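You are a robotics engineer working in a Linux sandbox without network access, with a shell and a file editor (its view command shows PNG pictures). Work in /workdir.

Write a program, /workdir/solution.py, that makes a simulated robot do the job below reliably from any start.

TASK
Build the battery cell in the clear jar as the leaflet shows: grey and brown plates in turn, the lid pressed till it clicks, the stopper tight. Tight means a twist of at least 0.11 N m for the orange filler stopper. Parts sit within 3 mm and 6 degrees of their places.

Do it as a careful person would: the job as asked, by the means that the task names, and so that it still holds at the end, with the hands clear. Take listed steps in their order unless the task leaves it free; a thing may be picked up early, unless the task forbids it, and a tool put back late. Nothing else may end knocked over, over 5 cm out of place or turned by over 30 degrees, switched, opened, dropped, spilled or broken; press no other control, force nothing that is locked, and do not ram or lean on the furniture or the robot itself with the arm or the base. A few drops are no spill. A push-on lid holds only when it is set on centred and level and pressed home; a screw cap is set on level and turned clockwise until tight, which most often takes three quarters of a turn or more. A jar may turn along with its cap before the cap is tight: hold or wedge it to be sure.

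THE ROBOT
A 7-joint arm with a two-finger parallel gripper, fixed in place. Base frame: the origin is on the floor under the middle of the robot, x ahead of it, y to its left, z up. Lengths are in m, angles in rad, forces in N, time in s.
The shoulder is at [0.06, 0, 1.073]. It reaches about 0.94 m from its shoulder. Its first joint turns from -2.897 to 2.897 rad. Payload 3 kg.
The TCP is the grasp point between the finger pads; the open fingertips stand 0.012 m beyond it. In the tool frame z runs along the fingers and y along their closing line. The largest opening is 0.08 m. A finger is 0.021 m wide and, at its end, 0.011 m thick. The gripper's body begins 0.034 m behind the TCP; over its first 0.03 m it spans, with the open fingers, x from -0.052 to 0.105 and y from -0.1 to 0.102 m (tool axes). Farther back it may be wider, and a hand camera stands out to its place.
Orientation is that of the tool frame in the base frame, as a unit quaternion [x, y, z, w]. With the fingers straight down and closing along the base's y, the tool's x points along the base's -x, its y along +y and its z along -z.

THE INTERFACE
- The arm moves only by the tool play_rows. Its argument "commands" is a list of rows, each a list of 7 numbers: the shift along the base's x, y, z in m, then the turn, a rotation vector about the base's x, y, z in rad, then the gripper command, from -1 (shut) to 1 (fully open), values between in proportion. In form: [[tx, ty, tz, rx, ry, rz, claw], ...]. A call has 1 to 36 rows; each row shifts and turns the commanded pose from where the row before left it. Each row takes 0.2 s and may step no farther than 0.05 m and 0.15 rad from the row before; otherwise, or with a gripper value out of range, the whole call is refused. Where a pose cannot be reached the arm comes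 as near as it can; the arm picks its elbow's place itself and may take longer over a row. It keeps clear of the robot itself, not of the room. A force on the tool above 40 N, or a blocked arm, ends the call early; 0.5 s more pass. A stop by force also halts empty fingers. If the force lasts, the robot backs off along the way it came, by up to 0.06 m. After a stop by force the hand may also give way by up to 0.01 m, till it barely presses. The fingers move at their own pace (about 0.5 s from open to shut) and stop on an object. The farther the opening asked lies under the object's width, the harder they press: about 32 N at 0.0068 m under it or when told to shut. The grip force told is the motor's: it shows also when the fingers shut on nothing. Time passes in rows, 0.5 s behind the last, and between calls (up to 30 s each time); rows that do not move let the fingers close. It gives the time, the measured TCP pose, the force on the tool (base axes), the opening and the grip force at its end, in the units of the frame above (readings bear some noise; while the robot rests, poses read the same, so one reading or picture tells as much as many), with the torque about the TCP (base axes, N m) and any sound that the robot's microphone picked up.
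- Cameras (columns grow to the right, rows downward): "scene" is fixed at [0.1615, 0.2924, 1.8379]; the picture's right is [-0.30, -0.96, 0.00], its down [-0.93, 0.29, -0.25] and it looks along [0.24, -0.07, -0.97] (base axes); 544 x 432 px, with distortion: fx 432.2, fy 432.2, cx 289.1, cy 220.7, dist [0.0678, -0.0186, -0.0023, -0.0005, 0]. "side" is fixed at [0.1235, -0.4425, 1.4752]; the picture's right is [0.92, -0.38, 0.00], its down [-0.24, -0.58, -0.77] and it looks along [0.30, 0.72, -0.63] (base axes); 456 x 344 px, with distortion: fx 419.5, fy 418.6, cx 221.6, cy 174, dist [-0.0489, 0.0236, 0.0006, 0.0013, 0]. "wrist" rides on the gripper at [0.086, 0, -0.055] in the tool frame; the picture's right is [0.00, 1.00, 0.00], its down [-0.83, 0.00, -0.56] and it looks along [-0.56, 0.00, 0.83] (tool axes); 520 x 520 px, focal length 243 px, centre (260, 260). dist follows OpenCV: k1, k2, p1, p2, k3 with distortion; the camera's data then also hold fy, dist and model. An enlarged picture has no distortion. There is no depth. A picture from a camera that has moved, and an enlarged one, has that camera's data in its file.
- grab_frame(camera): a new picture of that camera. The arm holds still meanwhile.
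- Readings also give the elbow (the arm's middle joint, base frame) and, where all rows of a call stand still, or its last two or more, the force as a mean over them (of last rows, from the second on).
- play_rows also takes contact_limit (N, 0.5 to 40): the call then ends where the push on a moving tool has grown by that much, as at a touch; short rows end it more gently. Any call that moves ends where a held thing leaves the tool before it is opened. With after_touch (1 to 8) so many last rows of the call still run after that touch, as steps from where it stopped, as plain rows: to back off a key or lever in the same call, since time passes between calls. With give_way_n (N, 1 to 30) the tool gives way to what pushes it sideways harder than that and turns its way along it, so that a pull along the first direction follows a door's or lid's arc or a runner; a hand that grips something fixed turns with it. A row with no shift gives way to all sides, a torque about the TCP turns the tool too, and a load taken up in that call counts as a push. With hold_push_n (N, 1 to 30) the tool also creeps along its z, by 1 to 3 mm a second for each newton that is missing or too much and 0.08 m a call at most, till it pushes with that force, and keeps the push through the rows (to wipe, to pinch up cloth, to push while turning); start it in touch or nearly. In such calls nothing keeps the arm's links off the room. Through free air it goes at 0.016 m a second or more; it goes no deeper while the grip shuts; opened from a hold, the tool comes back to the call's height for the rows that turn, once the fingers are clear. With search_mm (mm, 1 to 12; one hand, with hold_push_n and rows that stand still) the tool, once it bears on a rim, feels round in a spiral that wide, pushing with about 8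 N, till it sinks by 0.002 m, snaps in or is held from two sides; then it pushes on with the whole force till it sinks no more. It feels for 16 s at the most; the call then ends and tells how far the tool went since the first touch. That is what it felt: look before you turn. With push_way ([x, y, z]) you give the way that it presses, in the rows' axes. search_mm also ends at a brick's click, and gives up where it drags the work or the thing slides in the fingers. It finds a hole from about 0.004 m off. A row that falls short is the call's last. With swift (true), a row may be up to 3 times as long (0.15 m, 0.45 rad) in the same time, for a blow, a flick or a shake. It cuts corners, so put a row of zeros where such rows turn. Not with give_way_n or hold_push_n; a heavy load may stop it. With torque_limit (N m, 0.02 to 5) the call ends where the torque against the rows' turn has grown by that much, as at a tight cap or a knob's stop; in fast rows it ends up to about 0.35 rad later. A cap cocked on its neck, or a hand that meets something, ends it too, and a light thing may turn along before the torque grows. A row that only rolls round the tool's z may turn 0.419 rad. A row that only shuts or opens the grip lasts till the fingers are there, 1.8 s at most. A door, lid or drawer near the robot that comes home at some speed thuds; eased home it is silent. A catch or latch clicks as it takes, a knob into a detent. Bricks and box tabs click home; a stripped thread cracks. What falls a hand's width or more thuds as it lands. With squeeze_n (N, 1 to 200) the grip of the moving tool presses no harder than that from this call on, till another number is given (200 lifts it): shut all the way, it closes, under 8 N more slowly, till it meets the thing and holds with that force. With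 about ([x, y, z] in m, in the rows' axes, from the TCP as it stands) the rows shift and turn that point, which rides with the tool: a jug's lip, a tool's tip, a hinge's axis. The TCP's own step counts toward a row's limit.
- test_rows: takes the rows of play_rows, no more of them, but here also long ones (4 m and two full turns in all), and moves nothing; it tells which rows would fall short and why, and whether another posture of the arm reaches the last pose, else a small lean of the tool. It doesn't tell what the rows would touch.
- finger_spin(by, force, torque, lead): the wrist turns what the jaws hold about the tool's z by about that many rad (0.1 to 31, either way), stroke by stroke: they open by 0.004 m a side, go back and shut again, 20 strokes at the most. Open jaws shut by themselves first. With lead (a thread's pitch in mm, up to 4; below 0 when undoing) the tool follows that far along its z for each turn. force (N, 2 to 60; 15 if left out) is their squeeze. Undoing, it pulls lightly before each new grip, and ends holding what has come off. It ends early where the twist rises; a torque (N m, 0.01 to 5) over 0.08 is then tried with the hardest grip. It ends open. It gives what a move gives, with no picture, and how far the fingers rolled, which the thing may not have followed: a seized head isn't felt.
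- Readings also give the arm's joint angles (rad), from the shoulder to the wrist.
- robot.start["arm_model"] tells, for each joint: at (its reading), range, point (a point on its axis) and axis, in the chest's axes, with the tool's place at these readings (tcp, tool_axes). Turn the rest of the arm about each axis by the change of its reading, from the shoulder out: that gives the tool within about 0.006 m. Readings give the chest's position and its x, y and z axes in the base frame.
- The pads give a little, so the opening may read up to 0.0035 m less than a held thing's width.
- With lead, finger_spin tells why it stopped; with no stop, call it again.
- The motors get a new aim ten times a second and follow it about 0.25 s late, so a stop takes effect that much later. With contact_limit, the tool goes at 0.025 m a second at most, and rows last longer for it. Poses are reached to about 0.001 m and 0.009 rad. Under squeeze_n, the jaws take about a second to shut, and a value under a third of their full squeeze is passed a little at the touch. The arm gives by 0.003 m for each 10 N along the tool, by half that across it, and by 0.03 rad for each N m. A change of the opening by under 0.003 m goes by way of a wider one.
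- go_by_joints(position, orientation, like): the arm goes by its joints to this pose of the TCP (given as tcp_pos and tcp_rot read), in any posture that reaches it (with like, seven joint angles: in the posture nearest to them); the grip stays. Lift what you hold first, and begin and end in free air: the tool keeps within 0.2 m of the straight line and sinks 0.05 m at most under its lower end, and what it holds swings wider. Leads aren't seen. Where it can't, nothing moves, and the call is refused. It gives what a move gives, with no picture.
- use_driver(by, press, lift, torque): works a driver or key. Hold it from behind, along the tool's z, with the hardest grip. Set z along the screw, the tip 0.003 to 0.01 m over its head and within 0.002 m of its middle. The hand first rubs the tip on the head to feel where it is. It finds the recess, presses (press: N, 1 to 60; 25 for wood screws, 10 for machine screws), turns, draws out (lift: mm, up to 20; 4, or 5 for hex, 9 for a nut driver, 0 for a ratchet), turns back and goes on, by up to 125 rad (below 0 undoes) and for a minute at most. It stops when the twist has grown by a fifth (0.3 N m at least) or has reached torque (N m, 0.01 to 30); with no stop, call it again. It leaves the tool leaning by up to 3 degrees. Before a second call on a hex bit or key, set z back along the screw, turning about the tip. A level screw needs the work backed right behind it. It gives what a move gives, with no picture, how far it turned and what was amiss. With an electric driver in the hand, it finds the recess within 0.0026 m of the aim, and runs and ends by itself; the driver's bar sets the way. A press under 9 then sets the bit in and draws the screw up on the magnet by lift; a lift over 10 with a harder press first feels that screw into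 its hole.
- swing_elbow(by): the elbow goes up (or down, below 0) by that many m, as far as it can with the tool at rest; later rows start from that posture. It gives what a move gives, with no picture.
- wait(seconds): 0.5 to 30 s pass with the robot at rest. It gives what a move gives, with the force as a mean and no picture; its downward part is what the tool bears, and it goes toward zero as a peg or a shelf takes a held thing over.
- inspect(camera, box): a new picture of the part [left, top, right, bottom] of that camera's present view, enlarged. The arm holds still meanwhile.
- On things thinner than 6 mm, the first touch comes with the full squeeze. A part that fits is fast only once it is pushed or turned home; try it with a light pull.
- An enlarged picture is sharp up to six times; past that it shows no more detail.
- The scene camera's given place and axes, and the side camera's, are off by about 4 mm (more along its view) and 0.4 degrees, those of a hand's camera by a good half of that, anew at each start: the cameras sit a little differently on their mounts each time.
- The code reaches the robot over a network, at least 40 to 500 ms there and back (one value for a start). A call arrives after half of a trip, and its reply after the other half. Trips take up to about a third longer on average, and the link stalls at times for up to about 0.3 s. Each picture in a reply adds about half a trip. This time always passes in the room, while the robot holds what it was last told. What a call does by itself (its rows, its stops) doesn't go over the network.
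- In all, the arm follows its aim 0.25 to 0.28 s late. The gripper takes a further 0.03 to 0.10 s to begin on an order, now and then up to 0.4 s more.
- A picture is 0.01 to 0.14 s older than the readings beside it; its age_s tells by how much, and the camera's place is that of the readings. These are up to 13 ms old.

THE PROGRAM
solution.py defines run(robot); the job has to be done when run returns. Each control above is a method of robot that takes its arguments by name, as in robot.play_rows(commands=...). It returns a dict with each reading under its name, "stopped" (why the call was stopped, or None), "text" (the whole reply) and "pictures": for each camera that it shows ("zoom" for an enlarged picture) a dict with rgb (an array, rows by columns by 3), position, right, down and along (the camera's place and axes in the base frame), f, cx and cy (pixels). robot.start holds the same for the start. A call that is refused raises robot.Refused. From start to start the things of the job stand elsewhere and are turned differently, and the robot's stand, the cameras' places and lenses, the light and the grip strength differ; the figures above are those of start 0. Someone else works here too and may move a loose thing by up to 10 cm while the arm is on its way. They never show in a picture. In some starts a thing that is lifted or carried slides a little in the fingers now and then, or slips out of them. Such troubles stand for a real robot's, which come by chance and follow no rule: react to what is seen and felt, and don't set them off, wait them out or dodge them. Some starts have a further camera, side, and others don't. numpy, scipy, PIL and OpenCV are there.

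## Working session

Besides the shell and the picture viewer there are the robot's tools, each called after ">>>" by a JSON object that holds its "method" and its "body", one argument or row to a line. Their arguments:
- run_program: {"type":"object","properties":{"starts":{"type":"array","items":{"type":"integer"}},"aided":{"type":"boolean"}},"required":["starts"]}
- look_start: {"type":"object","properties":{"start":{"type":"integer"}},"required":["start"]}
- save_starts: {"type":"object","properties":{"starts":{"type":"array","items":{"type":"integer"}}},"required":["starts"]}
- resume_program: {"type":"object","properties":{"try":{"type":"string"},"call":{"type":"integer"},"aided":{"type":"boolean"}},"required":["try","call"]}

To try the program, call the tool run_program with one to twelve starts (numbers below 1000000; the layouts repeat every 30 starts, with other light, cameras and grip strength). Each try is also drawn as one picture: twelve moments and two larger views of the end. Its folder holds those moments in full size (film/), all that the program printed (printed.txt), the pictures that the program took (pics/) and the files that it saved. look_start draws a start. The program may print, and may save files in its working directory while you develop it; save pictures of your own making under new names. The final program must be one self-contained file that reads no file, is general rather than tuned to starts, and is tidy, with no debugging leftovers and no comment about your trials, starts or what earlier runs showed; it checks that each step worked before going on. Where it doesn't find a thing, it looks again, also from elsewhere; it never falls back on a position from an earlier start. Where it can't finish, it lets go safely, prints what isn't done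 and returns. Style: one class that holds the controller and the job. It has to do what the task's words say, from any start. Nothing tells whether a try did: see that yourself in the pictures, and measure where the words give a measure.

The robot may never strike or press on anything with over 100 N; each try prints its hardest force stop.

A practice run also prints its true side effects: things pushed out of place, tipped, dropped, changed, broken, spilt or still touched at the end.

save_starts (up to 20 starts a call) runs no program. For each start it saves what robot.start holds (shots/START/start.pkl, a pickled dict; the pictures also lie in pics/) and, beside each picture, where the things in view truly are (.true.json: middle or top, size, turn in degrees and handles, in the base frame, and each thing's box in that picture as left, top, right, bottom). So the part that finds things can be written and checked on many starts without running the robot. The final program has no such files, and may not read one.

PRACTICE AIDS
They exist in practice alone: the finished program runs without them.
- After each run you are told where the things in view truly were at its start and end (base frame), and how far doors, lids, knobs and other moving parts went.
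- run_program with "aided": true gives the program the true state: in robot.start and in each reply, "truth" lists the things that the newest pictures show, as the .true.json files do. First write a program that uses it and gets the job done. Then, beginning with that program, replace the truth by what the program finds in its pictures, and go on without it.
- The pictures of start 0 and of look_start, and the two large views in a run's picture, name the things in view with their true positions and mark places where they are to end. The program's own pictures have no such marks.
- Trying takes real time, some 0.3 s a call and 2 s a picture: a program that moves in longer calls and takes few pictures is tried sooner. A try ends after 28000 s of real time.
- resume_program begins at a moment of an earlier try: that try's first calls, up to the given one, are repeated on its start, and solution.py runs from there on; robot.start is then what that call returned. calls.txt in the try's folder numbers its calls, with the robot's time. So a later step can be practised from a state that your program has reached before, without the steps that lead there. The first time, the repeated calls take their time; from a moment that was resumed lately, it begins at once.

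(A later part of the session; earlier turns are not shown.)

```bash
cd /workdir; for s in 187 193 194; do echo "=== $s"; grep -v "  cand\|find " runs/038_start$s/log.txt | cut -c1-200 | tail -50; done
```

```text
=== 187
[75|413] confirm short strap 0.69 0.76 [ 0.1 -0.1  0.4 -0.4  0.2  0.3]
[75|418] grip short strap 0.0128 [ 0.1 -1.  -0.6  0.3 -0.   0.2]
[76|419] held short strap [0.63, 0.56] 0.63 [ 0.3  0.2 -0.2  0.3 -0.2 -0.2]
[76|419] plan short strap 0.77 (0.0128, array([-0., -0., -1.]), 'jar')
[76|421] INJECT short strap 6 14 [467.6 612.7 907.1]
Trying again, as the short strap slipped out of the fingers.
[82|455] plan short strap 4.01 (0.0126, array([-0., -0., -1.]), 'jar')
[83|465] confirm short strap 0.69 0.84 [-0.2  0.1  0.5  0.2  0.1 -0.2]
[84|468] confirm short strap 0.72 0.85 [ 0.   0.1  0.2  0.  -0.1 -0. ]
[84|473] grip short strap 0.0123 [-0.1 -0.4 -0.4  0.3  0.2 -0.3]
[85|474] held short strap [0.84, 0.78] 0.86 [ 0.4  0.2  0.2 -0.1 -0.3  0.4]
[86|491] held short strap [0.03, -0.33, 0.77, 0.77, 0.77, 0.77] 0.75 [ -22.7   -0.3  -36.5    0.7 -104.3    0.1]
[87|491] held short strap [0.78, 0.74] 0.77 [-0.   0.2 -0.1  0.  -0.1 -0.1]
[88|505] held short strap [0.02, -0.32, 0.75, 0.76, 0.76, 0.76] 0.73 [ -22.4   -0.   -33.5   -0.3 -100.     0.1]
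[89|505] held short strap [0.77, 0.72] 0.76 [-0.1  0.1  0.   0.1  0.  -0.1]
[90|520] held short strap [0.03, -0.33, 0.76, 0.76, 0.75, 0.76] 0.72 [ -22.4   -0.1  -33.2    0.  -100.     0.2]
[91|520] held short strap [0.79, 0.73] 0.76 [-0.1  0.1  0.   0.  -0.  -0. ]
[92|534] held short strap [0.03, -0.32, 0.76, 0.65, 0.74, 0.73] 0.71 [-22.5  -0.1 -32.8   0.  -99.1  -0. ]
[93|534] held short strap [0.77, 0.71] 0.74 [-0.1  0.1 -0.   0.1 -0.1 -0.1]
[93|534] plan short strap 32.04 (0.0123, array([ 1. , -0. ,  0.2]), 'jar')
[94|547] held short strap [0.86, 0.81] 0.86 [-0.1 -0.   0.1 -0.  -0.3  0.1]
[94|552] lower short strap 6 1.7 [ 1.1 -1.1 -0.8] thud
[95|552] held short strap [0.84, 0.8] 0.83 [-0.  -0.1 -0.   0.2 -0.1  0.2]
[96|554] confirm short strap 0.84 0.98 [-0.5  0.7 -1.   0.1 -0.2  0.1]
[96|554] seated short strap [-0.2  0.8 -0.  -0.1 -0.  -0.2]
[96|554] plan lid 3.83 (0.0236, array([ 0.3,  0.1, -0.9]), 'jar')
[97|567] confirm lid 0.85 0.94 [ 1.1  2.8  0.4 -0.  -0.3 -0.1]
[98|570] confirm lid 0.77 0.87 [-0.5 -0.   0.3  0.1  0.4 -0. ]
[98|574] grip lid 0.0236 [ 1.1 -0.2 -0.3 -0.1  0.1  0.1]
[99|576] held lid [0.75, 0.7] 0.87 [ 1.   0.3  0.4  0.2  0.1 -0.1]
[99|576] plan lid 2.53 (0.0236, array([ 0.3,  0.1, -0.9]), 'jar')
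[99|579] INJECT lid 11 16 [235.7 704.  970.4]
Trying again, as the lid slipped out of the fingers.
Trying again, as the lid can't be taken as it lies.
Trying again, as the lid can't be taken as it lies.
Trying again, as the lid can't be taken as it lies.
Trying again, as the lid can't be taken as it lies.
Trying again, as the lid can't be taken as it lies.
Trying again, as the lid can't be taken as it lies.
Trying again, as the lid can't be taken as it lies.
Trying again, as the lid can't be taken as it lies.
Trying again, as the lid can't be taken as it lies.
Trying again, as the lid can't be taken as it lies.
Trying again, as the lid can't be taken as it lies.
Trying again, as the lid can't be taken as it lies.
Trying again, as the lid can't be taken as it lies.
Trying again, as the lid can't be taken as it lies.
Trying again, as the lid can't be taken as it lies.
Giving up, as the lid can't be taken as it lies. Not done: the lid, the stopper, tightening the stopper.
real 1555 cpu 335 MB 293
=== 193
[97|594] grip brown plate 4 0.0137 [ 0.1  0.8 -0.1  0.   0.  -0.4]
[98|596] held brown plate 4 [0.91, 0.86] 0.99 [-0.2  0.   0.   0.1  0.3  0.1]
[98|596] plan brown plate 4 1.86 (0.0137, array([-0.,  0., -1.]), 'jar')
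[99|601] held brown plate 4 [0.85, 0.8] 0.99 [ 0.1 -0.1  0.1  0.1  0.2  0.2]
[99|609] lower brown plate 4 6 -0.4 [0.7 0.6 0.8] 
[100|612] confirm brown plate 4 0.85 0.94 [ 0.2 -0.2 -0.4 -0.1 -0.4  0.2]
[100|612] seated brown plate 4 [ 0.1 -0.6 -0.4 -0.1 -0.4  0.1]
[100|612] plan grey plate 5 2.5 (0.014, array([ 0.,  0., -1.]), 'jar')
[101|620] confirm grey plate 5 0.48 0.67 [ 0.2  0.4  1.2 -0.1 -0.9  0.1]
[102|623] confirm grey plate 5 0.51 0.76 [-0.7  0.1  0.6  0.   0.6 -0.1]
[102|627] grip grey plate 5 0.0002 [ 0.3  0.5  0.8  0.4 -0.1 -0.2]
Trying again, as the grey plate 5 is not between the fingers.
[108|662] recognise grey plate 5 [48.6 31.7  4. ] [557.9 524.5 788.9]
[111|683] recognise grey plate 5 [67.1 43.8  0.1] [556.6 524.6 792.1]
[111|683] plan grey plate 5 3.43 (0.014, array([ 0.,  0., -1.]), 'jar')
[112|687] confirm grey plate 5 0.86 0.9 [ 0.1 -0.3 -0.5 -0.1 -0.1  0.1]
[113|690] confirm grey plate 5 0.87 0.88 [ 0.1  0.1  0.1  0.1 -0.5 -0. ]
[113|695] grip grey plate 5 0.0135 [-0.2  0.1  0.2  0.2 -0.2  0. ]
[114|696] held grey plate 5 [0.87, 0.82] 0.96 [-0.2  0.1 -0.  -0.  -0.2  0. ]
[114|696] plan grey plate 5 2.31 (0.0135, array([ 0., -0., -1.]), 'jar')
[115|700] held grey plate 5 [0.72, 0.67] 0.97 [ 0.1  0.  -0.1 -0.   0.   0. ]
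[115|708] lower grey plate 5 6 -0.2 [ 0.5 -0.4  0.7] 
[116|711] confirm grey plate 5 0.73 0.7 [ 0.3  0.1 -1.   0.1 -1.1 -0.2]
[116|711] seated grey plate 5 [-0.2 -0.5 -1.  -0.1 -1.1 -0.7]
[116|711] plan long strap 0.57 (0.0126, array([ 0.,  0., -1.]), 'jar')
[117|716] confirm long strap 0.62 0.89 [ 2.5  3.7 -0.2 -0.6 -0.   0.5]
[118|719] confirm long strap 0.64 0.91 [ 0.1  0.3 -0.1 -0.2 -0.1 -0. ]
[118|723] grip long strap 0.0124 [-0.8  0.8  0.2 -0.2  0.  -0. ]
[119|724] held long strap [0.77, 0.72] 0.89 [-0.2  0.1 -0.2 -0.2  0.1 -0.3]
[119|724] plan long strap 0.57 (0.0124, array([-0., -0., -1.]), 'jar')
[119|727] INJECT long strap 10 13 [533.8 383.7 914.2]
[119|730] HEARD thud
Trying again, as the long strap slipped out of the fingers.
Trying again, as the long strap can't be taken as it lies.
Trying again, as the long strap can't be taken as it lies.
Trying again, as the long strap can't be taken as it lies.
Trying again, as the long strap can't be taken as it lies.
Trying again, as the long strap can't be taken as it lies.
Trying again, as the long strap can't be taken as it lies.
Trying again, as the long strap can't be taken as it lies.
Trying again, as the long strap can't be taken as it lies.
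Trying again, as the long strap can't be taken as it lies.
Trying again, as the long strap can't be taken as it lies.
Trying again, as the long strap can't be taken as it lies.
Trying again, as the long strap can't be taken as it lies.
Trying again, as the long strap can't be taken as it lies.
Trying again, as the long strap can't be taken as it lies.
Trying again, as the long strap can't be taken as it lies.
Giving up, as the long strap can't be taken as it lies. Not done: the long strap, the short strap, the lid, the stopper, tightening the stopper.
real 1740 cpu 368 MB 293
=== 194
[49|300] seated grey plate 2 [-0.4 -0.1 -0.3 -0.3  0.2  0.2]
[49|300] hemmed 0.1429 False
[49|300] plan brown plate 4 1.97 (0.014, array([ 0.,  0., -1.]), 'jar')
[50|305] confirm brown plate 4 0.96 0.97 [-0.1  0.2 -0.2  0.1  0.1  0.1]
[51|308] confirm brown plate 4 0.94 0.98 [ 0.2  0.1  0.1 -0.1  0.1 -0. ]
[51|312] grip brown plate 4 0.0134 [-0.2  0.4  0.2  0.2  0.2  0.2]
[52|314] held brown plate 4 [0.92, 0.87] 0.99 [-0.5 -0.4 -0.3  0.   0.1  0. ]
[52|314] plan brown plate 4 1.78 (0.0134, array([-0.,  0., -1.]), 'jar')
[53|318] held brown plate 4 [0.9, 0.85] 0.99 [ 0.1  0.   0.1 -0.   0.2  0.1]
[53|327] lower brown plate 4 6 -0.1 [ 0.4 -1.   0.3] 
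[54|330] confirm brown plate 4 0.92 0.94 [ 0.1  0.3 -0.1 -0.  -0.1  0. ]
[54|330] seated brown plate 4 [ 0.1  0.  -0.1 -0.2 -0.3 -0.2]
[54|330] hemmed 0.1429 False
[54|330] plan grey plate 1 3.53 (0.014, array([ 0. , -0.3, -1. ]), 'jar')
[55|334] confirm grey plate 1 0.89 0.96 [ 0.3 -0.  -0.5 -0.2  0.2 -0.1]
[56|337] confirm grey plate 1 0.84 0.97 [ 0.   0.1  0.3  0.  -0.2  0.1]
[56|342] grip grey plate 1 0.0136 [-0.3 -0.1 -0.2 -0.3  0.3 -0. ]
[57|344] held grey plate 1 [0.81, 0.76] 0.96 [-0.4 -0.6 -0.5  0.1 -0.1  0.1]
[57|344] plan grey plate 1 4.98 (0.0136, array([ 0. , -0.3, -1. ]), 'jar')
[58|348] held grey plate 1 [0.82, 0.77] 0.97 [-0.1 -0.1  0.2  0.   0.1 -0.1]
[58|357] lower grey plate 1 6 -5.1 [-0.7 -0.5 -1.4] 
[59|360] confirm grey plate 1 0.85 0.96 [-0.8 -0.9  0.1 -0.   0.   0.2]
[59|360] seated grey plate 1 [-1.3 -0.2  0.1 -0.3  0.4  0. ]
[59|360] hemmed 0.1429 False
[59|360] plan long strap 1.35 (0.0126, array([ 0.2, -0.2, -1. ]), 'jar')
[60|364] confirm long strap 0.67 0.92 [-0.3  3.4 -0.1 -0.7 -0.1  1. ]
[61|368] confirm long strap 0.67 0.92 [-0.  -0.5  0.3 -0.  -0.   0.2]
[61|373] grip long strap 0.0124 [ 0.4  0.6  0.8  0.3 -0.2  0. ]
[62|375] held long strap [0.74, 0.69] 0.87 [-0.5 -0.6 -0.6  0.2 -0.5 -0. ]
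[62|375] plan long strap 0.85 (0.0124, array([ 0.2, -0.2, -1. ]), 'jar')
[62|378] INJECT long strap 10 17 [188.2 689.  920.6]
[62|380] HEARD thud
Trying again, as the long strap slipped out of the fingers.
Trying again, as the long strap can't be taken as it lies.
Trying again, as the long strap can't be taken as it lies.
Trying again, as the long strap can't be taken as it lies.
Trying again, as the long strap can't be taken as it lies.
Trying again, as the long strap can't be taken as it lies.
Trying again, as the long strap can't be taken as it lies.
Trying again, as the long strap can't be taken as it lies.
Trying again, as the long strap can't be taken as it lies.
Trying again, as the long strap can't be taken as it lies.
Trying again, as the long strap can't be taken as it lies.
Trying again, as the long strap can't be taken as it lies.
Trying again, as the long strap can't be taken as it lies.
Trying again, as the long strap can't be taken as it lies.
Trying again, as the long strap can't be taken as it lies.
Trying again, as the long strap can't be taken as it lies.
Giving up, as the long strap can't be taken as it lies. Not done: the long strap, the short strap, the lid, the stopper, tightening the stopper.
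real 1492 cpu 336 MB 286
```

```bash
cd /workdir; cat src/a_geo.py src/b_models.py
```

```text
"""Builds the battery cell: nine plates in turn, two straps, the lid and the filler stopper.

Every thing on the table has a model made of convex pieces. The models are searched for by
colour, fitted to the edges in the wrist camera's pictures, and used to plan grasps and paths
that keep clear of everything else. Poses are 4 x 4 matrices in the base frame, in metres;
the models are written in millimetres, with the origin in the middle of the underside.
"""
from itertools import product
from types import SimpleNamespace

import cv2
import numpy as np
from scipy.spatial import ConvexHull
from scipy.spatial.distance import cdist
from scipy.spatial.transform import Rotation

MM = 0.001
DEG = np.pi / 180
X, Y, Z = np.eye(3)
DOWN = np.diag([-1.0, 1.0, -1.0, 1.0])

TABLE, WOOD, LEAD, BLACK, BROWN, CREAM, RED, BLUE, ORANGE, ANY, GLASS = range(11)
SIGHTS = np.array([(np.sqrt(1 - z * z) * np.cos(2.39996 * i), np.sqrt(1 - z * z) * np.sin(2.39996 * i), z)
                   for i, z in enumerate(np.linspace(-0.995, 0.995, 200))])


def pose(at=(0, 0, 0), turn=(0, 0, 0)):
    matrix = np.eye(4)
    matrix[:3, :3] = Rotation.from_rotvec(turn).as_matrix()
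    matrix[:3, 3] = at
    return matrix


def shifted(matrix, by):
    return pose(by) @ matrix


def place(matrix, points):
    return points @ np.swapaxes(matrix[..., :3, :3], -1, -2) + matrix[..., None, :3, 3]


def lowest(shape, poses):
    """The height of a shape's lowest point, for one pose of it or many."""
    return (poses[..., 2, :3].astype(np.float32) @ shape.corners.T.astype(np.float32)).min(-1) + poses[..., 2, 3]


def difference(start, end):
    """The shift and the turn, in base axes, that lead from one pose to another."""
    turn = end[..., :3, :3] @ np.swapaxes(start[..., :3, :3], -1, -2)
    return np.concatenate([end[..., :3, 3] - start[..., :3, 3], Rotation.from_matrix(turn).as_rotvec()], -1)


def nudged(matrix, step, pivot=(0, 0, 0)):
    """The pose after a step (shift, turn) in base axes; it turns about its own point `pivot`."""
    moved = np.broadcast_to(matrix, step.shape[:-1] + (4, 4)).copy()
    moved[..., :3, :3] = Rotation.from_rotvec(step[..., 3:]).as_matrix() @ matrix[..., :3, :3]
    moved[..., :3, 3] += step[..., :3] + (matrix[..., :3, :3] - moved[..., :3, :3]) @ np.asarray(pivot, float)
    return moved


def spread(shift, height, tilt, turn):
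    """How far off a pose may be: sideways and in height (mm), in tilt and in turn (degrees)."""
    return np.array([shift * MM, shift * MM, height * MM, tilt * DEG, tilt * DEG, turn * DEG])


def unit(vectors):
    return vectors / np.maximum(np.linalg.norm(vectors, axis=-1, keepdims=True), 1e-12)


def batches(entries, size):
    """The entries in portions, which keep the arrays that are made from them small."""
    return [entries[start:start + size] for start in range(0, len(entries), size)]


def fittest(points, scores, radius, count):
    """Which entries score best, each counting less the more of the better ones lie within `radius` of it."""
    order = np.argsort(-scores)[:2500]
    crowd = np.tril(np.vstack([cdist(some, points[order]) < radius for some in np.array_split(points[order], 5)])).sum(1)
    return order[np.argsort(-scores[order] * np.exp(-2 * crowd / count))[:count]]


def box_gaps(poses, halves, other_poses, other_halves):
    """How far apart pairs of boxes are at least, by the axis that separates them best."""
    turn = np.swapaxes(poses[:, :3, :3], 1, 2) @ other_poses[:, :3, :3]
    offset = np.einsum("nij,ni->nj", poses[:, :3, :3], other_poses[:, :3, 3] - poses[:, :3, 3])
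    own, other = np.broadcast_to(np.eye(3), turn.shape), np.swapaxes(turn, 1, 2)
    axes = unit(np.concatenate([own, other, np.cross(own[:, :, None], other[:, None]).reshape(-1, 9, 3) + 1e-9], 1))
    return (np.abs(axes @ offset[..., None]) - np.abs(axes) @ halves[..., None]
            - np.abs(axes @ turn) @ other_halves[..., None]).max((1, 2))


def boxes_of(shape, poses, keep=slice(None)):
    """The poses and half sizes of a shape's boxes, for one pose of it or many."""
    middles, halves = shape.boxes[keep, 0], shape.boxes[keep, 1]
    frames = np.repeat(poses[..., None, :, :], len(middles), -3)
    frames[..., :3, 3] = place(poses, middles)
    return frames, halves


def point_gaps(points, boxes):
    """How far each point is from each of the boxes."""
    frames, halves = boxes
    local = np.tensordot(points, frames[:, :3, :3], (-1, 1)) - np.einsum("bi,bij->bj", frames[:, :3, 3], frames[:, :3, :3])
    return np.linalg.norm(np.maximum(np.abs(local) - halves, 0), axis=-1)


def gaps_between(moving, fixed):
    """For each pose of the moving boxes, the least gap to the fixed ones (up to 0.05 m)."""
    (frames, halves), (fixed_frames, fixed_halves) = moving, fixed
    gaps = np.full(len(frames), 0.05)
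    for some in batches(np.arange(len(frames)), 100):
        rough = point_gaps(frames[some, :, :3, 3], fixed) - np.linalg.norm(halves, axis=1)[:, None]
        n, a, b = np.nonzero(rough < 0.05)
        exact = box_gaps(frames[some[n], a], halves[a], fixed_frames[b], fixed_halves[b])
        np.minimum.at(gaps, some[n], np.maximum(exact, rough[n, a, b]))
    return gaps


def block(xs, ys, zs):
    return np.array(list(product(xs, ys, zs)), float)


def drum(radius, zs, x=0.0):
    angles = np.arange(0, 360, 15) * DEG
    return np.array([(x + r * np.cos(a), r * np.sin(a), z)
                     for r, z in zip(np.broadcast_to(radius, len(zs)), zs) for a in angles])


def cast(shape, eye, rays, through_glass=False):
    """For rays from one point, in the shape's frame: 1 / depth (0 for a miss) and the face hit."""
    gap = shape.planes[:, 3] - shape.planes[:, :3] @ eye
    gap[np.abs(gap) < 1e-9] = 1e-9
    nearness = (shape.planes[:, :3] / gap[:, None]).astype(np.float32) @ rays.T.astype(np.float32)
    best, face = np.zeros(len(rays), np.float32), np.zeros(len(rays), int)
    for faces in shape.pieces:
        front, back = faces[gap[faces] < 0], faces[gap[faces] > 0]
        if len(front) == 0 or (through_glass and shape.colours[faces[0]] == GLASS):
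            continue
        entry = nearness[front].min(0)
        hit = np.flatnonzero(entry > np.maximum(nearness[back].max(0), best))
        best[hit] = entry[hit]
        face[hit] = front[nearness[front][:, hit].argmin(0)]
    return best, face


def make_shape(*solids):
    """A model from convex solids, each given as (colour, corner points in mm)."""
    planes, colours, pieces, edges, triangles, boxes = [], [], [], [], [], []
    for colour, corners in solids:
        corners = np.asarray(corners, float) * MM
        hull = ConvexHull(corners)
        faces, face_of = np.unique(np.round(hull.equations, 6) + 0.0, axis=0, return_inverse=True)
        pieces.append(len(planes) + np.arange(len(faces)))
        planes.extend(faces * [1, 1, 1, -1])
        colours.extend([colour] * len(faces))
        low, high = corners.min(0), corners.max(0)
        if min(high - low) > 0.5 * MM and (colour == GLASS or solids[0][0] != GLASS):
            boxes.append([(low + high) / 2, (high - low) / 2])
        if colour == GLASS:
            continue
        for i, simplex in enumerate(hull.simplices):
            triangles.append((corners[simplex], hull.equations[i, :3], colour))
            for k, j in enumerate(hull.neighbors[i]):
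                a, b = corners[np.delete(simplex, k)]
                if j > i and face_of[i] != face_of[j] and np.linalg.norm(b - a) > 0.9 * MM:
                    edges.append((a, b, hull.equations[i, :3], hull.equations[j, :3]))
    corners = np.vstack([points for _, points in solids]) * MM
    middle = (corners.min(0) + corners.max(0)) / 2
    shape = SimpleNamespace(planes=np.array(planes), colours=np.array(colours), pieces=pieces, solids=solids,
                            boxes=np.array(boxes), corners=corners[ConvexHull(corners).vertices], middle=middle,
                            radius=np.linalg.norm(corners - middle, axis=1).max())
    shape.edges = np.array([(a + t * (b - a), unit(b - a), left, right) for a, b, left, right in edges
                            for n in [int(np.linalg.norm(b - a) / min(shape.radius / 16, 5 * MM)) + 1]
                            for t in (np.arange(n) + 0.5) / n]).reshape(-1, 4, 3)
    shape.spots, shape.spot_colours, shape.spot_areas = surface_spots(shape, triangles)
    return shape


def surface_spots(shape, triangles, count=500):
    """Points strewn over a shape, their colours, and the area each shows towards each of SIGHTS."""
    corners, normals, colours = (np.array(column) for column in zip(*triangles))
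    areas = np.linalg.norm(np.cross(corners[:, 1] - corners[:, 0], corners[:, 2] - corners[:, 0]), axis=1) / 2
    areas *= (colours != ANY) * np.where(np.isin(colours, (RED, BLUE)), 3, 1)
    if not areas.any():
        return None, None, None
    chosen = np.searchsorted(np.cumsum(areas), (np.arange(count) + 0.5) / count * areas.sum())
    a, b = np.sqrt(np.arange(count) * 0.7548777 % 1), np.arange(count) * 0.5698403 % 1
    spots = np.einsum("kn,nkd->nd", [1 - a, a * (1 - b), a * b], corners[chosen])
    shown = np.array([np.maximum(normals[chosen] @ sight, 0) * (nearness < 1.0003) * (shape.colours[face] == colours[chosen])
                      for sight in SIGHTS for nearness, face in [cast(shape, sight, spots - sight, shape.colours[0] == GLASS)]])
    seen = shown.max(0) > 0.3
    return spots[seen].astype(np.float32), colours[chosen][seen], (shown[:, seen] * areas.sum() / count).astype(np.float32)


def plate_shape(colour):
    solids = [(colour, block((-40, 40), (-2, 2), (0, 68))), (colour, block((18, 32), (-2, 2), (68, 95)))]
    if colour == BROWN:
        solids += [(CREAM, block((-40, 40), (side * 2, side * 2.03), (0, 52))) for side in (-1, 1)]
    return make_shape(*solids)


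def rack_shape(slots):
    return make_shape((WOOD, block((-55, 55), (-20 * slots - 5, 20 * slots + 5), (0, 26))))


def strap_shape(length, colour):
    return make_shape((LEAD, block((-11, 11), (-length / 2, length / 2), (0, 12))),
                      (LEAD, drum((6.3, 6.3, 5), (12, 34.5, 36))), (colour, drum(4.8, (36, 36.1))))


def jar_shape():
    ribs = [(ANY, np.vstack([block(xs, (y - 1.4, y + 1.4), (8, 70)), block(xs, (y - 0.35, y + 0.35), [77])]))
            for xs in ((-41, -35), (35, 41)) for y in range(-36, 37, 8)]
    labels = [(colour, block(xs, (-42.35, -42.3), (45.8, 65.8))) for colour, xs in ((BLUE, (-35, -15)), (RED, (15, 35)))]
    return make_shape((GLASS, block((-45, 45), (-42, 42), (0, 80))), *ribs, *labels)


def lid_shape():
    prints = [solid for colour, side in ((BLUE, -1), (RED, 1)) for solid in (
        (colour, drum(11.5, (41, 41.1), 25 * side)), (ANY, drum(7.6, (41.1, 41.2), 25 * side)),
        (colour, block((21 * side, 39 * side), (-37, -19), (41, 41.1))))]
    return make_shape((BLACK, block((-48, 48), (-45, 45), (0, 41))), (BLACK, drum(11.8, (41, 55))), *prints)


SHAPES = {
    "base": make_shape((WOOD, block((-75, 75), (-70, 70), (0, 11))), (WOOD, block((-62, 62), (-58, 58), (11, 33))),
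                       (GLASS, block((-46, 46), (-43, 43), (12, 92)))),
    "jar": jar_shape(),
    "grey rack": rack_shape(5),
    "brown rack": rack_shape(4),
    "grey plate": plate_shape(LEAD),
    "brown plate": plate_shape(BROWN),
    "long strap": strap_shape(73, BLUE),
    "short strap": strap_shape(57, RED),
    "lid": lid_shape(),
    "stopper": make_shape((ORANGE, drum((6.1, 7.1, 7.1), (0, 1, 9.1))), (ORANGE, drum((14.15, 14.15, 7), (9.1, 26.3, 28.3)))),
    "leaflet": make_shape((CREAM, block((-215, 215), (0, 3), (0, 305)))),
    "rest": make_shape((WOOD, block((-30, 30), (-30, 30), (0, 15))), (ANY, drum(7.3, (15, 15.1)))),
}
SHANK = (ANY, block((-10.5, 10.5), (4, 19), (-13, -6))), (ANY, block((-11, 11), (8, 26), (-34, -13)))
FINGER = make_shape((ANY, block((-9, 9), (0, 16.5), (-6, 12))), *SHANK)  # what it hides in a picture
FINGER_HULL = make_shape((ANY, block((-9, 9), (0, 12), (-6, 12))), (ANY, block((-10.5, 10.5), (0, 8), (-34, -6))), *SHANK)
HAND = make_shape((ANY, block((-22, 22), (-103, 103), (-55, -33))), (ANY, block((-33, 33), (-105, 105), (-105, -55))),
                  (ANY, block((-55, -22), (-25, 25), (-92, -39))), (ANY, block((22, 72), (-12, 12), (-100, -64))),
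                  (ANY, block((72, 113), (-18, 18), (-90, -46))), (ANY, block((-50, 50), (-90, 90), (-160, -105))),
                  (ANY, block((-60, -33), (-60, 60), (-105, -65))))

# Tint (red over green, blue over green, brightness; as logarithms, against the table's) of each colour.
PALETTE = [(np.float32(mean), 1 / np.float32(scatter)) for mean, scatter in (
    ((0.02, -0.012, -0.25), (0.03, 0.022, 0.4)),  # table
    ((0.365, -0.475, -0.45), (0.035, 0.055, 0.35)),  # wood
    ((0.135, -0.1, -0.65), (0.03, 0.025, 0.45)),  # lead
    ((0.12, -0.08, -1.25), (0.028, 0.024, 0.38)),  # black
    ((0.48, -0.33, -1.25), (0.05, 0.04, 0.35)),  # brown
    ((0.185, -0.21, -0.15), (0.035, 0.028, 0.33)),  # cream
    ((1.2, -0.21, -0.55), (0.22, 0.06, 0.3)),  # red
    ((-0.27, 0.38, -0.52), (0.1, 0.1, 0.3)),  # blue
    ((0.76, -0.88, -0.42), (0.06, 0.12, 0.3)))]  # orange
CRUISE = 0.09  # longer ways keep above all that stands this high, known or not
HOVER = 0.075  # the hand first stops this far before a grasp
APPROACH, RELEASE = 14 * MM, 7 * MM  # the fingers open by this much more than a part is wide
TABLE_HEIGHT = 0.74  # a first guess; the close look at the jar measures it
# Balls round the arm: back along the tool and radius; back along the forearm, out along the wrist's axis and radius.
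WRIST_BALLS = np.array([(180, 62), (240, 60)]) * MM
FOREARM_BALLS = np.array([(0, 5, 68), (0, 80, 62), (60, 85, 52), (120, 70, 52), (180, 35, 65), (250, 0, 72), (360, 0, 100)]) * MM
MOUNT_SPREAD = np.array([2.5 * MM, 2.5 * MM, 3.5 * MM, 0.3 * DEG, 0.3 * DEG, 0.3 * DEG])

# How a thing can rest on the table, as turns from upright.
RESTS = {kind: [(0, 0, 0)] for kind in SHAPES}
RESTS["leaflet"] = [X * -30.4 * DEG]
RESTS["stopper"] += [X * 90 * DEG, X * 180 * DEG]
RESTS["lid"] += [X * 180 * DEG]
RESTS["long strap"] = RESTS["short strap"] = [(0, 0, 0), Y * 90 * DEG]
RESTS["grey plate"] = RESTS["brown plate"] = [X * 90 * DEG, X * -90 * DEG]
# How a part may be set down to be taken anew. An overturned lid is righted by way of its side.
STANDS = {kind: rests[:2] for kind, rests in RESTS.items()}
STANDS["lid"] = [axis * 90 * DEG for axis in (0 * X, X, Y, -X, -Y)]


def grip(centre, closing, lean, width, approach=-Z, floor=None, back=0.0, twist=0, room=APPROACH, feel=0.0, hang=False, cost=0.0):
    """The two ways, in a part's frame, to shut along `closing` on `centre` (mm), leaning about that line.
    `take` is the tool's pose as it shuts, `tool` its pose as it carries the part.

    With a `floor` the fingertips stay just above it; with `feel` they then feel their way on by so many mm.
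    With a `twist` the hand comes turned by so many degrees, and the part may turn into line as the fingers shut.
    With `hang` the part is to swing upright between the fingers afterwards."""
    def tool(at, side, ahead):
        matrix = pose(at * MM)
        matrix[:3, :3] = np.column_stack([np.cross(side, ahead), side, ahead])
        return matrix

    centre, ahead = np.array(centre, float), Rotation.from_rotvec(closing * lean * DEG).apply(approach)
    at = centre - back * ahead
    if floor is not None:
        at -= approach * (at @ approach + floor + 1.5 + 12 * np.cos(lean * DEG) + 9 * abs(np.sin(lean * DEG)))
    return [SimpleNamespace(take=tool(at, side, ahead) @ pose(turn=Z * twist * DEG), twist=twist * DEG, feel=approach * feel * MM,
                            tool=tool(centre + 8 * Z, side, -Z) if hang else tool(at, side, ahead), centre=centre * MM,
                            width=width * MM, opening=min(width * MM + room, 0.08), release=min((width + 3) * MM + RELEASE, 0.08),
                            hang=hang, cost=cost + (lean / 60) ** 2)
            for side in (closing, -closing)]


ROUND = [np.array([np.cos(angle), np.sin(angle), 0]) for angle in np.arange(0, 180, 15) * DEG]
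PLATE_GRIPS = [g for lean in range(-90, 91, 15) for g in grip((25, 0, 88), X, lean, 14)]
STRAP_GRIPS = [g for lean in range(-30, 31, 10) for g in grip((0, 0, 6), X, lean, 22, floor=0, cost=2)] + [
    g for way, lean in product(ROUND, range(-45, 46, 15)) for g in grip((0, 0, 25), way, lean, 12.6, floor=13)]
GRIPS = {
    "grey plate": PLATE_GRIPS, "brown plate": PLATE_GRIPS, "long strap": STRAP_GRIPS, "short strap": STRAP_GRIPS,
    "lid": [g for way, lean in product(ROUND, range(-50, 51, 10)) for g in grip((0, 0, 48), way, lean, 23.6, floor=41.3)],
    "stopper": [g for way, lean in product(ROUND, range(-130, 131, 10)) for g in grip((0, 0, 18), way, lean, 28.6, back=3.5)],
}

# Less certain grips, for parts that have fallen over or lie where the usual grips don't reach them.
FALLEN_PLATE_GRIPS = [
    *(g for side, (lean, cost) in product((1, -1), ((0, 9), (25, 7), (40, 6), (-25, 9), (-40, 9)))
      for g in grip((25, 0, 79.5), X, side * lean, 14, -side * Y, floor=-1.5, feel=4, hang=True, cost=cost)),
    *(g for face, x, lean in product((Y, -Y), (0, -15), (0, -25, 25))
      for g in grip((x, 0, 34), Z, lean, 68, face, floor=-1.5, feel=4, cost=6)),
    *(g for y, lean in product((-5, 5), range(-60, 61, 20)) for g in grip((25, y, 88), X, lean, 14, cost=4)),
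    *(g for x, z, inwards, span in ((25, 88, 0, 75), (-5, 62, -15, 45), (-33, 62, -45, 60), (33, 34, 105, 30), (-33, 34, -90, 45),
                                    (33, 7, 135, 60), (-33, 7, -135, 60), (0, 7, 180, 45))
      for lean in range(-span, span + 1, 15)
      for g in grip((x, 0, z), Y, lean, 4, pose(turn=Y * inwards * DEG)[:3, :3] @ -Z, room=10 * MM, cost=4))]
FALLEN_STRAP_GRIPS = [g for way, side, lean in product(ROUND, (1, -1), range(-30, 46, 15))
                      for g in grip((0, 0, 27), way, lean, 12.6, np.cross(way, Z) * side, back=6, hang=True, cost=3)]
OVERTURNED_LID_GRIPS = [g for wall, lean in product((X, Y, -X, -Y), (0, 25, -25, 35, -35, 45, -45))
                        for g in grip(wall * (46, 43, 0) + np.cross(Z, wall) * lean / 3.5 + 3 * Z, wall, lean, 4.5, Z, cost=3)]
SPARE_GRIPS = {
    "grey plate": FALLEN_PLATE_GRIPS, "brown plate": FALLEN_PLATE_GRIPS,
    "long strap": FALLEN_STRAP_GRIPS, "short strap": FALLEN_STRAP_GRIPS, "lid": OVERTURNED_LID_GRIPS,
    "stopper": [g for way, lean, (twist, room) in product(ROUND, range(-135, 136, 15), ((0, 8), (-20, 12), (20, 12)))
                for g in grip((0, 0, 18), way, lean, 28.6, back=7, twist=twist, room=room * MM, cost=3)] + [
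        g for way, side, twist in product(ROUND, (1, -1), (-15, 0, 15))
        for g in grip((0, 0, 14), Z, 0, 28.3, way * side, back=4, twist=twist, cost=3)],
}


def berths(host, at, turn, depth, symmetry=1, slides=(0,)):
    """Where a part goes: its place (mm) and turn (degrees) in the frame of the thing that takes it, from how
    high above that place (mm) this thing already guides it, and how far (mm) it may be left to slide by itself."""
    return [SimpleNamespace(host=host, at=pose((at + slide * Z) * MM, Z * (turn + 360 * k / symmetry) * DEG),
                            depth=(depth - slide) * MM, slide=slide * MM, cost=slide / 4)
            for slide in slides for k in range(symmetry)]


# The parts in the leaflet's order, each with its seats. The plates go from the back slot to the front one.
STEPS = [(("grey plate", "brown plate")[k % 2], berths("jar", (0, 32 - 8 * k, 8), (180, 0)[k % 2], 69, slides=(0, 10, 20, 30)))
         for k in range(9)] + [
    ("long strap", berths("jar", (-25, 0, 97), 0, 7, 2)), ("short strap", berths("jar", (25, 0, 97), 0, 7, 2)),
    ("lid", berths("jar", (0, 0, 74), 0, 22)), ("stopper", berths("lid", (0, 0, 53.5), 0, 4, 24))]
JAR_SLOTS = [berth for y in range(-32, 33, 8) for berth in berths("jar", (0, y, 8), 0, 69, 2)]
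CENTRE_OF_PLATE = SHAPES["grey plate"].middle[None]
ATTEMPTS, COLLISIONS = 16, 4  # the job is given up after so many tries at one step, or collisions in all
TWIST, PITCH = 0.16, 3  # the stopper is turned until this torque (N m); its thread's pitch (mm)
STOPPER_WIDTH = 28.6 * MM
SPIN_START = -1.7  # the last joint's angle from which it has room for whole strokes
SCREWED_DOWN = 49 * MM  # a tight stopper stands no higher over the lid's rim
LOOSE_SQUEEZES = (10, 7, 5, 4)  # N: enough to hold a part, too little to keep it from swinging
AWKWARD = 5  # a grip that strains more is avoided if there is another way
DETOUR = 6  # the cost of setting a part down to take it anew, as against the strain of a grip
```

```bash
cd /workdir; cat src/c_init.py
```

```text
class CellBuilder:
    """Controls the arm and does the job. A step that goes wrong raises RuntimeError."""

    def __init__(self, robot):
        self.robot = robot
        self.random = np.random.default_rng(0)
        self.things = {}
        self.held = None
        self.sounds = ""
        self.collisions = 0
        self.table = TABLE_HEIGHT
        self.table_shade = self.chart = None
        self.mount_error = np.eye(4)
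        self.opening = 0.08
        self.note(robot.start)
        self.wrist = self.view_of(robot.start["pictures"]["wrist"])
        self.mount = np.linalg.inv(self.tool) @ self.wrist.given
        arm = robot.start["arm_model"]
        chest = pose(robot.start["chest position"])
        chest[:3, :3] = np.transpose(robot.start["chest axes"])
        self.joint_points = place(chest, np.array(arm["point"]))
        self.joint_axes = unit(np.array(arm["axis"]) @ chest[:3, :3].T)
        self.joint_zero = np.array(arm["at"])
        self.joint_range = np.transpose(arm["range"]) + [[0.08], [-0.08]]
        self.joint_range[0, 3] = 0.7
        self.tool_zero = self.tool
        self.shoulder = self.joint_points[0]
        self.work = self.bearing(self.tool[:3, 3])

    def placed(self):
        """The things whose places are known."""
        return [thing for thing in self.things.values() if thing.pose is not None]

    def add(self, name, kind, at=None):
        self.things[name] = SimpleNamespace(name=name, kind=kind, shape=SHAPES[kind], pose=at, last=None, losses=0, rack=None, done=False)
        return self.things[name]

    def middle(self, thing):
        return place(thing.pose, thing.shape.middle[None])[0]

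    def where(self, berth):
        return self.things[berth.host].pose @ berth.at

    def lose(self, thing, why):
        """Gives up a thing's pose, so that it will be searched for, and ends the step."""
        thing.last, thing.pose = self.middle(thing), None
        thing.losses += 1
        raise RuntimeError(f"the {thing.name} {why}")

    # ------------------------------------------------------------------ the arm

    def note(self, reply):
        """Takes over the readings of a reply."""
        self.tool = pose(reply["tcp_pos"], Rotation.from_quat(reply["tcp_rot"]).as_rotvec())
        self.width, self.joints = reply["width"], np.array(reply["joint angles"])
        self.force = np.array(reply.get("mean force") or reply["force"])
        self.sounds += str(reply.get("heard") or "")
        self.collisions += "passed its limit" in str(reply.get("stopped"))
        if self.held:
            self.held.thing.pose = self.tool @ self.held.at
            if self.width < self.held.width - min(5 * MM, self.held.width / 2) or "left the tool" in str(reply["stopped"]):
                thing, self.held = self.held.thing, None
                self.lose(thing, "slipped out of the fingers")
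        return reply

    def forward(self, joints):
        """Tool poses, and points and directions of the joint axes, for rows of joint angles."""
        motion = np.tile(np.eye(4), (len(joints), 1, 1))
        points, axes = [], []
        for point, axis, angle in zip(self.joint_points, self.joint_axes, (joints - self.joint_zero).T):
            points.append(motion[:, :3, :3] @ point + motion[:, :3, 3])
            axes.append(motion[:, :3, :3] @ axis)
            motion = motion @ nudged(np.eye(4), np.outer(angle, np.r_[0, 0, 0, axis]), point)
        return motion @ self.tool_zero, np.stack(points, 1), np.stack(axes, 1)

    def inverse(self, tools):
        """Joint angles with the elbow up for tool poses, and whether they reach them."""
        away = tools[:, :3, 3] - 0.2 * tools[:, :3, 2] - self.shoulder
        joints = np.tile([0, 0.3, 0, 2.0, 0, 0.9, 0], (len(tools), 1))
        joints[:, 0] = np.arctan2(away[:, 1], away[:, 0])
        twist = Rotation.from_matrix(np.swapaxes(self.forward(joints)[0][:, :3, :3], 1, 2) @ tools[:, :3, :3]).as_quat()
        seam = self.joint_range[:, 6].mean() - np.pi
        joints[:, 6] = (2 * np.arctan2(twist[:, 2], twist[:, 3]) - seam) % (2 * np.pi) + seam
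        for pull in np.linspace(0.5, -0.2, 36).clip(0):
            joints = joints.clip(*self.joint_range)
            reached, points, axes = self.forward(joints)
            error = difference(reached, tools)
            slopes = np.concatenate([np.cross(axes, reached[:, None, :3, 3] - points), 0.3 * axes], 2)
            drift = -pull * joints * [0, 0, 0.5, 0, 0.15, 0, 0]
            wanted = error * [1, 1, 1, 0.3, 0.3, 0.3] - np.einsum("nj,njd->nd", drift, slopes)
            gram = np.swapaxes(slopes, 1, 2) @ slopes + (1e-4 + 2e-3 * pull) * np.eye(6)
            step = drift + (slopes @ np.linalg.solve(gram, wanted[..., None]))[..., 0]
            joints = joints + step / np.maximum(np.abs(step).max(1, keepdims=True) / 0.4, 1)
        return joints.clip(*self.joint_range), np.all(np.abs(error) < np.repeat([0.5 * MM, 0.2 * DEG], 3), axis=1)

    def hand_things(self, tool, width, finger=FINGER):
        places = [tool @ pose(turn=Z * turn) @ pose(Y * width / 2) for turn in (0, np.pi)]
        return [SimpleNamespace(shape=finger, pose=at) for at in places] + [SimpleNamespace(shape=HAND, pose=tool)]

    def obstacles(self, but=()):
        """The boxes of all known things, without the table."""
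        boxes = [boxes_of(thing.shape, thing.pose) for thing in self.placed() if all(thing is not other for other in but)]
        boxes.append((pose(-9 * Z)[None], np.zeros((1, 3))))
        return tuple(np.concatenate(column) for column in zip(*boxes))

    def table_box(self, raised=0.0):
        return pose(Z * (self.table + raised - 0.1))[None], np.array([[2, 2, 0.1]])

    def hand_gaps(self, tools, width, fixed):
        parts = self.hand_things(tools, width, FINGER_HULL)
        return np.min([gaps_between(boxes_of(part.shape, part.pose), fixed) for part in parts], axis=0)

    def arm_gaps(self, joints, fixed):
        """The gaps between the boxes and the balls laid round the wrist and the forearm."""
        tools, points, axes = self.forward(joints)
        balls = np.concatenate([tools[:, None, :3, 3] - WRIST_BALLS[:, :1] * tools[:, None, :3, 2],
                                points[:, 5:6] + (FOREARM_BALLS[:, :2] * [-1, 1]) @ axes[:, 4:6]], 1)
        radii = np.r_[WRIST_BALLS[:, -1], FOREARM_BALLS[:, -1]]
        return np.concatenate([(point_gaps(some, fixed).min(2) - radii).min(1) for some in batches(balls, 500)])

    def gaps(self, tools, joints, raised=0.0):
        """How much room the arm, the hand and what it holds have at these poses, over a table `raised` so much."""
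        carried = [self.held.thing] if self.held else []
        fixed = tuple(np.concatenate(pair) for pair in zip(self.obstacles(carried), self.table_box(raised)))
        room = np.minimum(self.hand_gaps(tools, max(self.width, self.opening), fixed), self.arm_gaps(joints, fixed))
        for thing in carried:
            room = np.minimum(room, gaps_between(boxes_of(thing.shape, tools @ self.held.at), fixed))
        return room

    def line(self, start, end, step, turn=0.12):
        """Poses along the straight way from `start` (left out) to `end`."""
        way = difference(start, end)
        count = int(max(np.linalg.norm(way[:3]) / step, np.linalg.norm(way[3:]) / turn)) + 1
        return list(nudged(start, np.outer(np.arange(1, count + 1) / count, way)))

    def follow(self, poses, **options):
        """Plays the poses as rows. Returns why the arm stopped early, or None."""
        claw = self.opening / 0.04 - 1
        while poses:
            part, poses = poses[:30], poses[30:]
            part = self.line(self.tool, part[0], 0.048, 0.145) + part[1:]
            rows = [[*step, claw] for step in difference(np.array([self.tool] + part[:-1]), np.array(part)).tolist()]
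            if not poses:
                rows.append([0, 0, 0, 0, 0, 0, claw])
            reply = self.note(self.robot.play_rows(commands=rows, **options))
            if reply["stopped"]:
                return reply["stopped"]
        return None

    def off(self, target):
        """How far the tool is from a pose, a turn counting as at 0.1 m."""
        return np.linalg.norm(difference(self.tool, target) * [1, 1, 1, 0.1, 0.1, 0.1])

    def move(self, target, step=0.03, within=3 * MM, **options):
        """A straight move through free air."""
        for _ in range(3):
            stopped = self.follow(self.line(self.tool, target, step), **options)
            if stopped:
                raise RuntimeError(f"the hand met something ({stopped})")
            if self.off(target) < within:
                return
        if self.off(target) > 4 * MM:
            raise RuntimeError("the arm falls short of its aim")

    def set_opening(self, opening):
        self.opening = float(np.clip(opening, 0, 0.08))
        self.note(self.robot.play_rows(commands=[[0, 0, 0, 0, 0, 0, self.opening / 0.04 - 1]], squeeze_n=200))

    def squeeze(self, force, rows=5):
        """Holds on with no more than this force from now on."""
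        self.note(self.robot.play_rows(commands=[[0, 0, 0, 0, 0, 0, -1]] * rows, squeeze_n=force))

    def route(self, target, margin):
        """The lowest way up, across and down to a pose that keeps `margin` from everything, or None."""
        ends = np.array([self.tool, target])
        end_joints, reachable = self.inverse(ends)
        if not reachable[1]:
            return None
        end_joints[0] = self.joints
        least = np.minimum(self.gaps(ends, end_joints) - 2 * MM, margin)
        inwards = unit((self.shoulder - ends[:, :3, 3]) * [1, 1, 0])
        for rise in (None, 0, 0.02, 0.04, 0.07, 0.1, 0.15, 0.2, 0.3):
            tops, top_joints = ends.copy(), end_joints.copy()
            for k in (0, 1) if rise is not None else ():
                lift = Z * (ends[:, 2, 3].max() + rise - ends[k, 2, 3])
                tries = np.array([shifted(ends[k], lift + inwards[k] * pull) for pull in (0, 0.02, 0.05, 0.1, 0.15)])
                joints, reachable = self.inverse(tries)
                if reachable.any() and lift[2] > MM:
                    tops[k], top_joints[k] = tries[reachable.argmax()], joints[reachable.argmax()]
            sweep = np.linspace(*top_joints, 200)
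            across = self.forward(sweep)[0]
            across[:, :3, 3] += np.linspace(*(tops - across[[0, -1]])[:, :3, 3], 200)
            steps = difference(across[:-1], across[1:])
            effort = np.cumsum(np.maximum(np.linalg.norm(steps[:, :3], axis=1) / 0.036, np.linalg.norm(steps[:, 3:], axis=1) / 0.11))
            up, down = self.line(ends[0], tops[0], 0.012), self.line(tops[1], target, 0.012)
            local = rise is None and np.linalg.norm(difference(*ends)[:3]) < 0.06
            if (self.gaps(across[::4], sweep[::4], 0 if local else CRUISE).min() >= (min(least) if local else margin)
                    and self.gaps(np.array(up), np.linspace(end_joints[0], top_joints[0], len(up))).min() >= least[0]
                    and self.gaps(np.array(down), np.linspace(top_joints[1], end_joints[1], len(down))).min() >= least[1]):
                rows = list(across[1:][np.flatnonzero(np.diff(effort.astype(int)))]) + [tops[1]]
                return self.line(ends[0], tops[0], 0.036) + rows + self.line(tops[1], target, 0.03)
        return None

    def travel(self, target, within=3 * MM):
        """Goes to a pose by a way that is clear."""
        if abs(self.joints[2]) > 0.5 and abs(self.inverse(self.tool[None])[0][0, 2]) < 0.25:
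            self.note(self.robot.swing_elbow(by=0.2))
        poses = self.route(target, 0.025) or self.route(target, 0.01)
        if poses is None:
            raise RuntimeError("there is no clear way")
        stopped = self.follow(poses)
        if stopped:
            raise RuntimeError(f"the hand met something ({stopped})")
        if self.off(target) > 0.01:
            self.note(self.robot.go_by_joints(position=target[:3, 3].tolist(), like=self.inverse(target[None])[0][0].tolist(),
                                              orientation=Rotation.from_matrix(target[:3, :3]).as_quat().tolist()))
        if self.off(target) > within:
            self.move(target, within=within)
```

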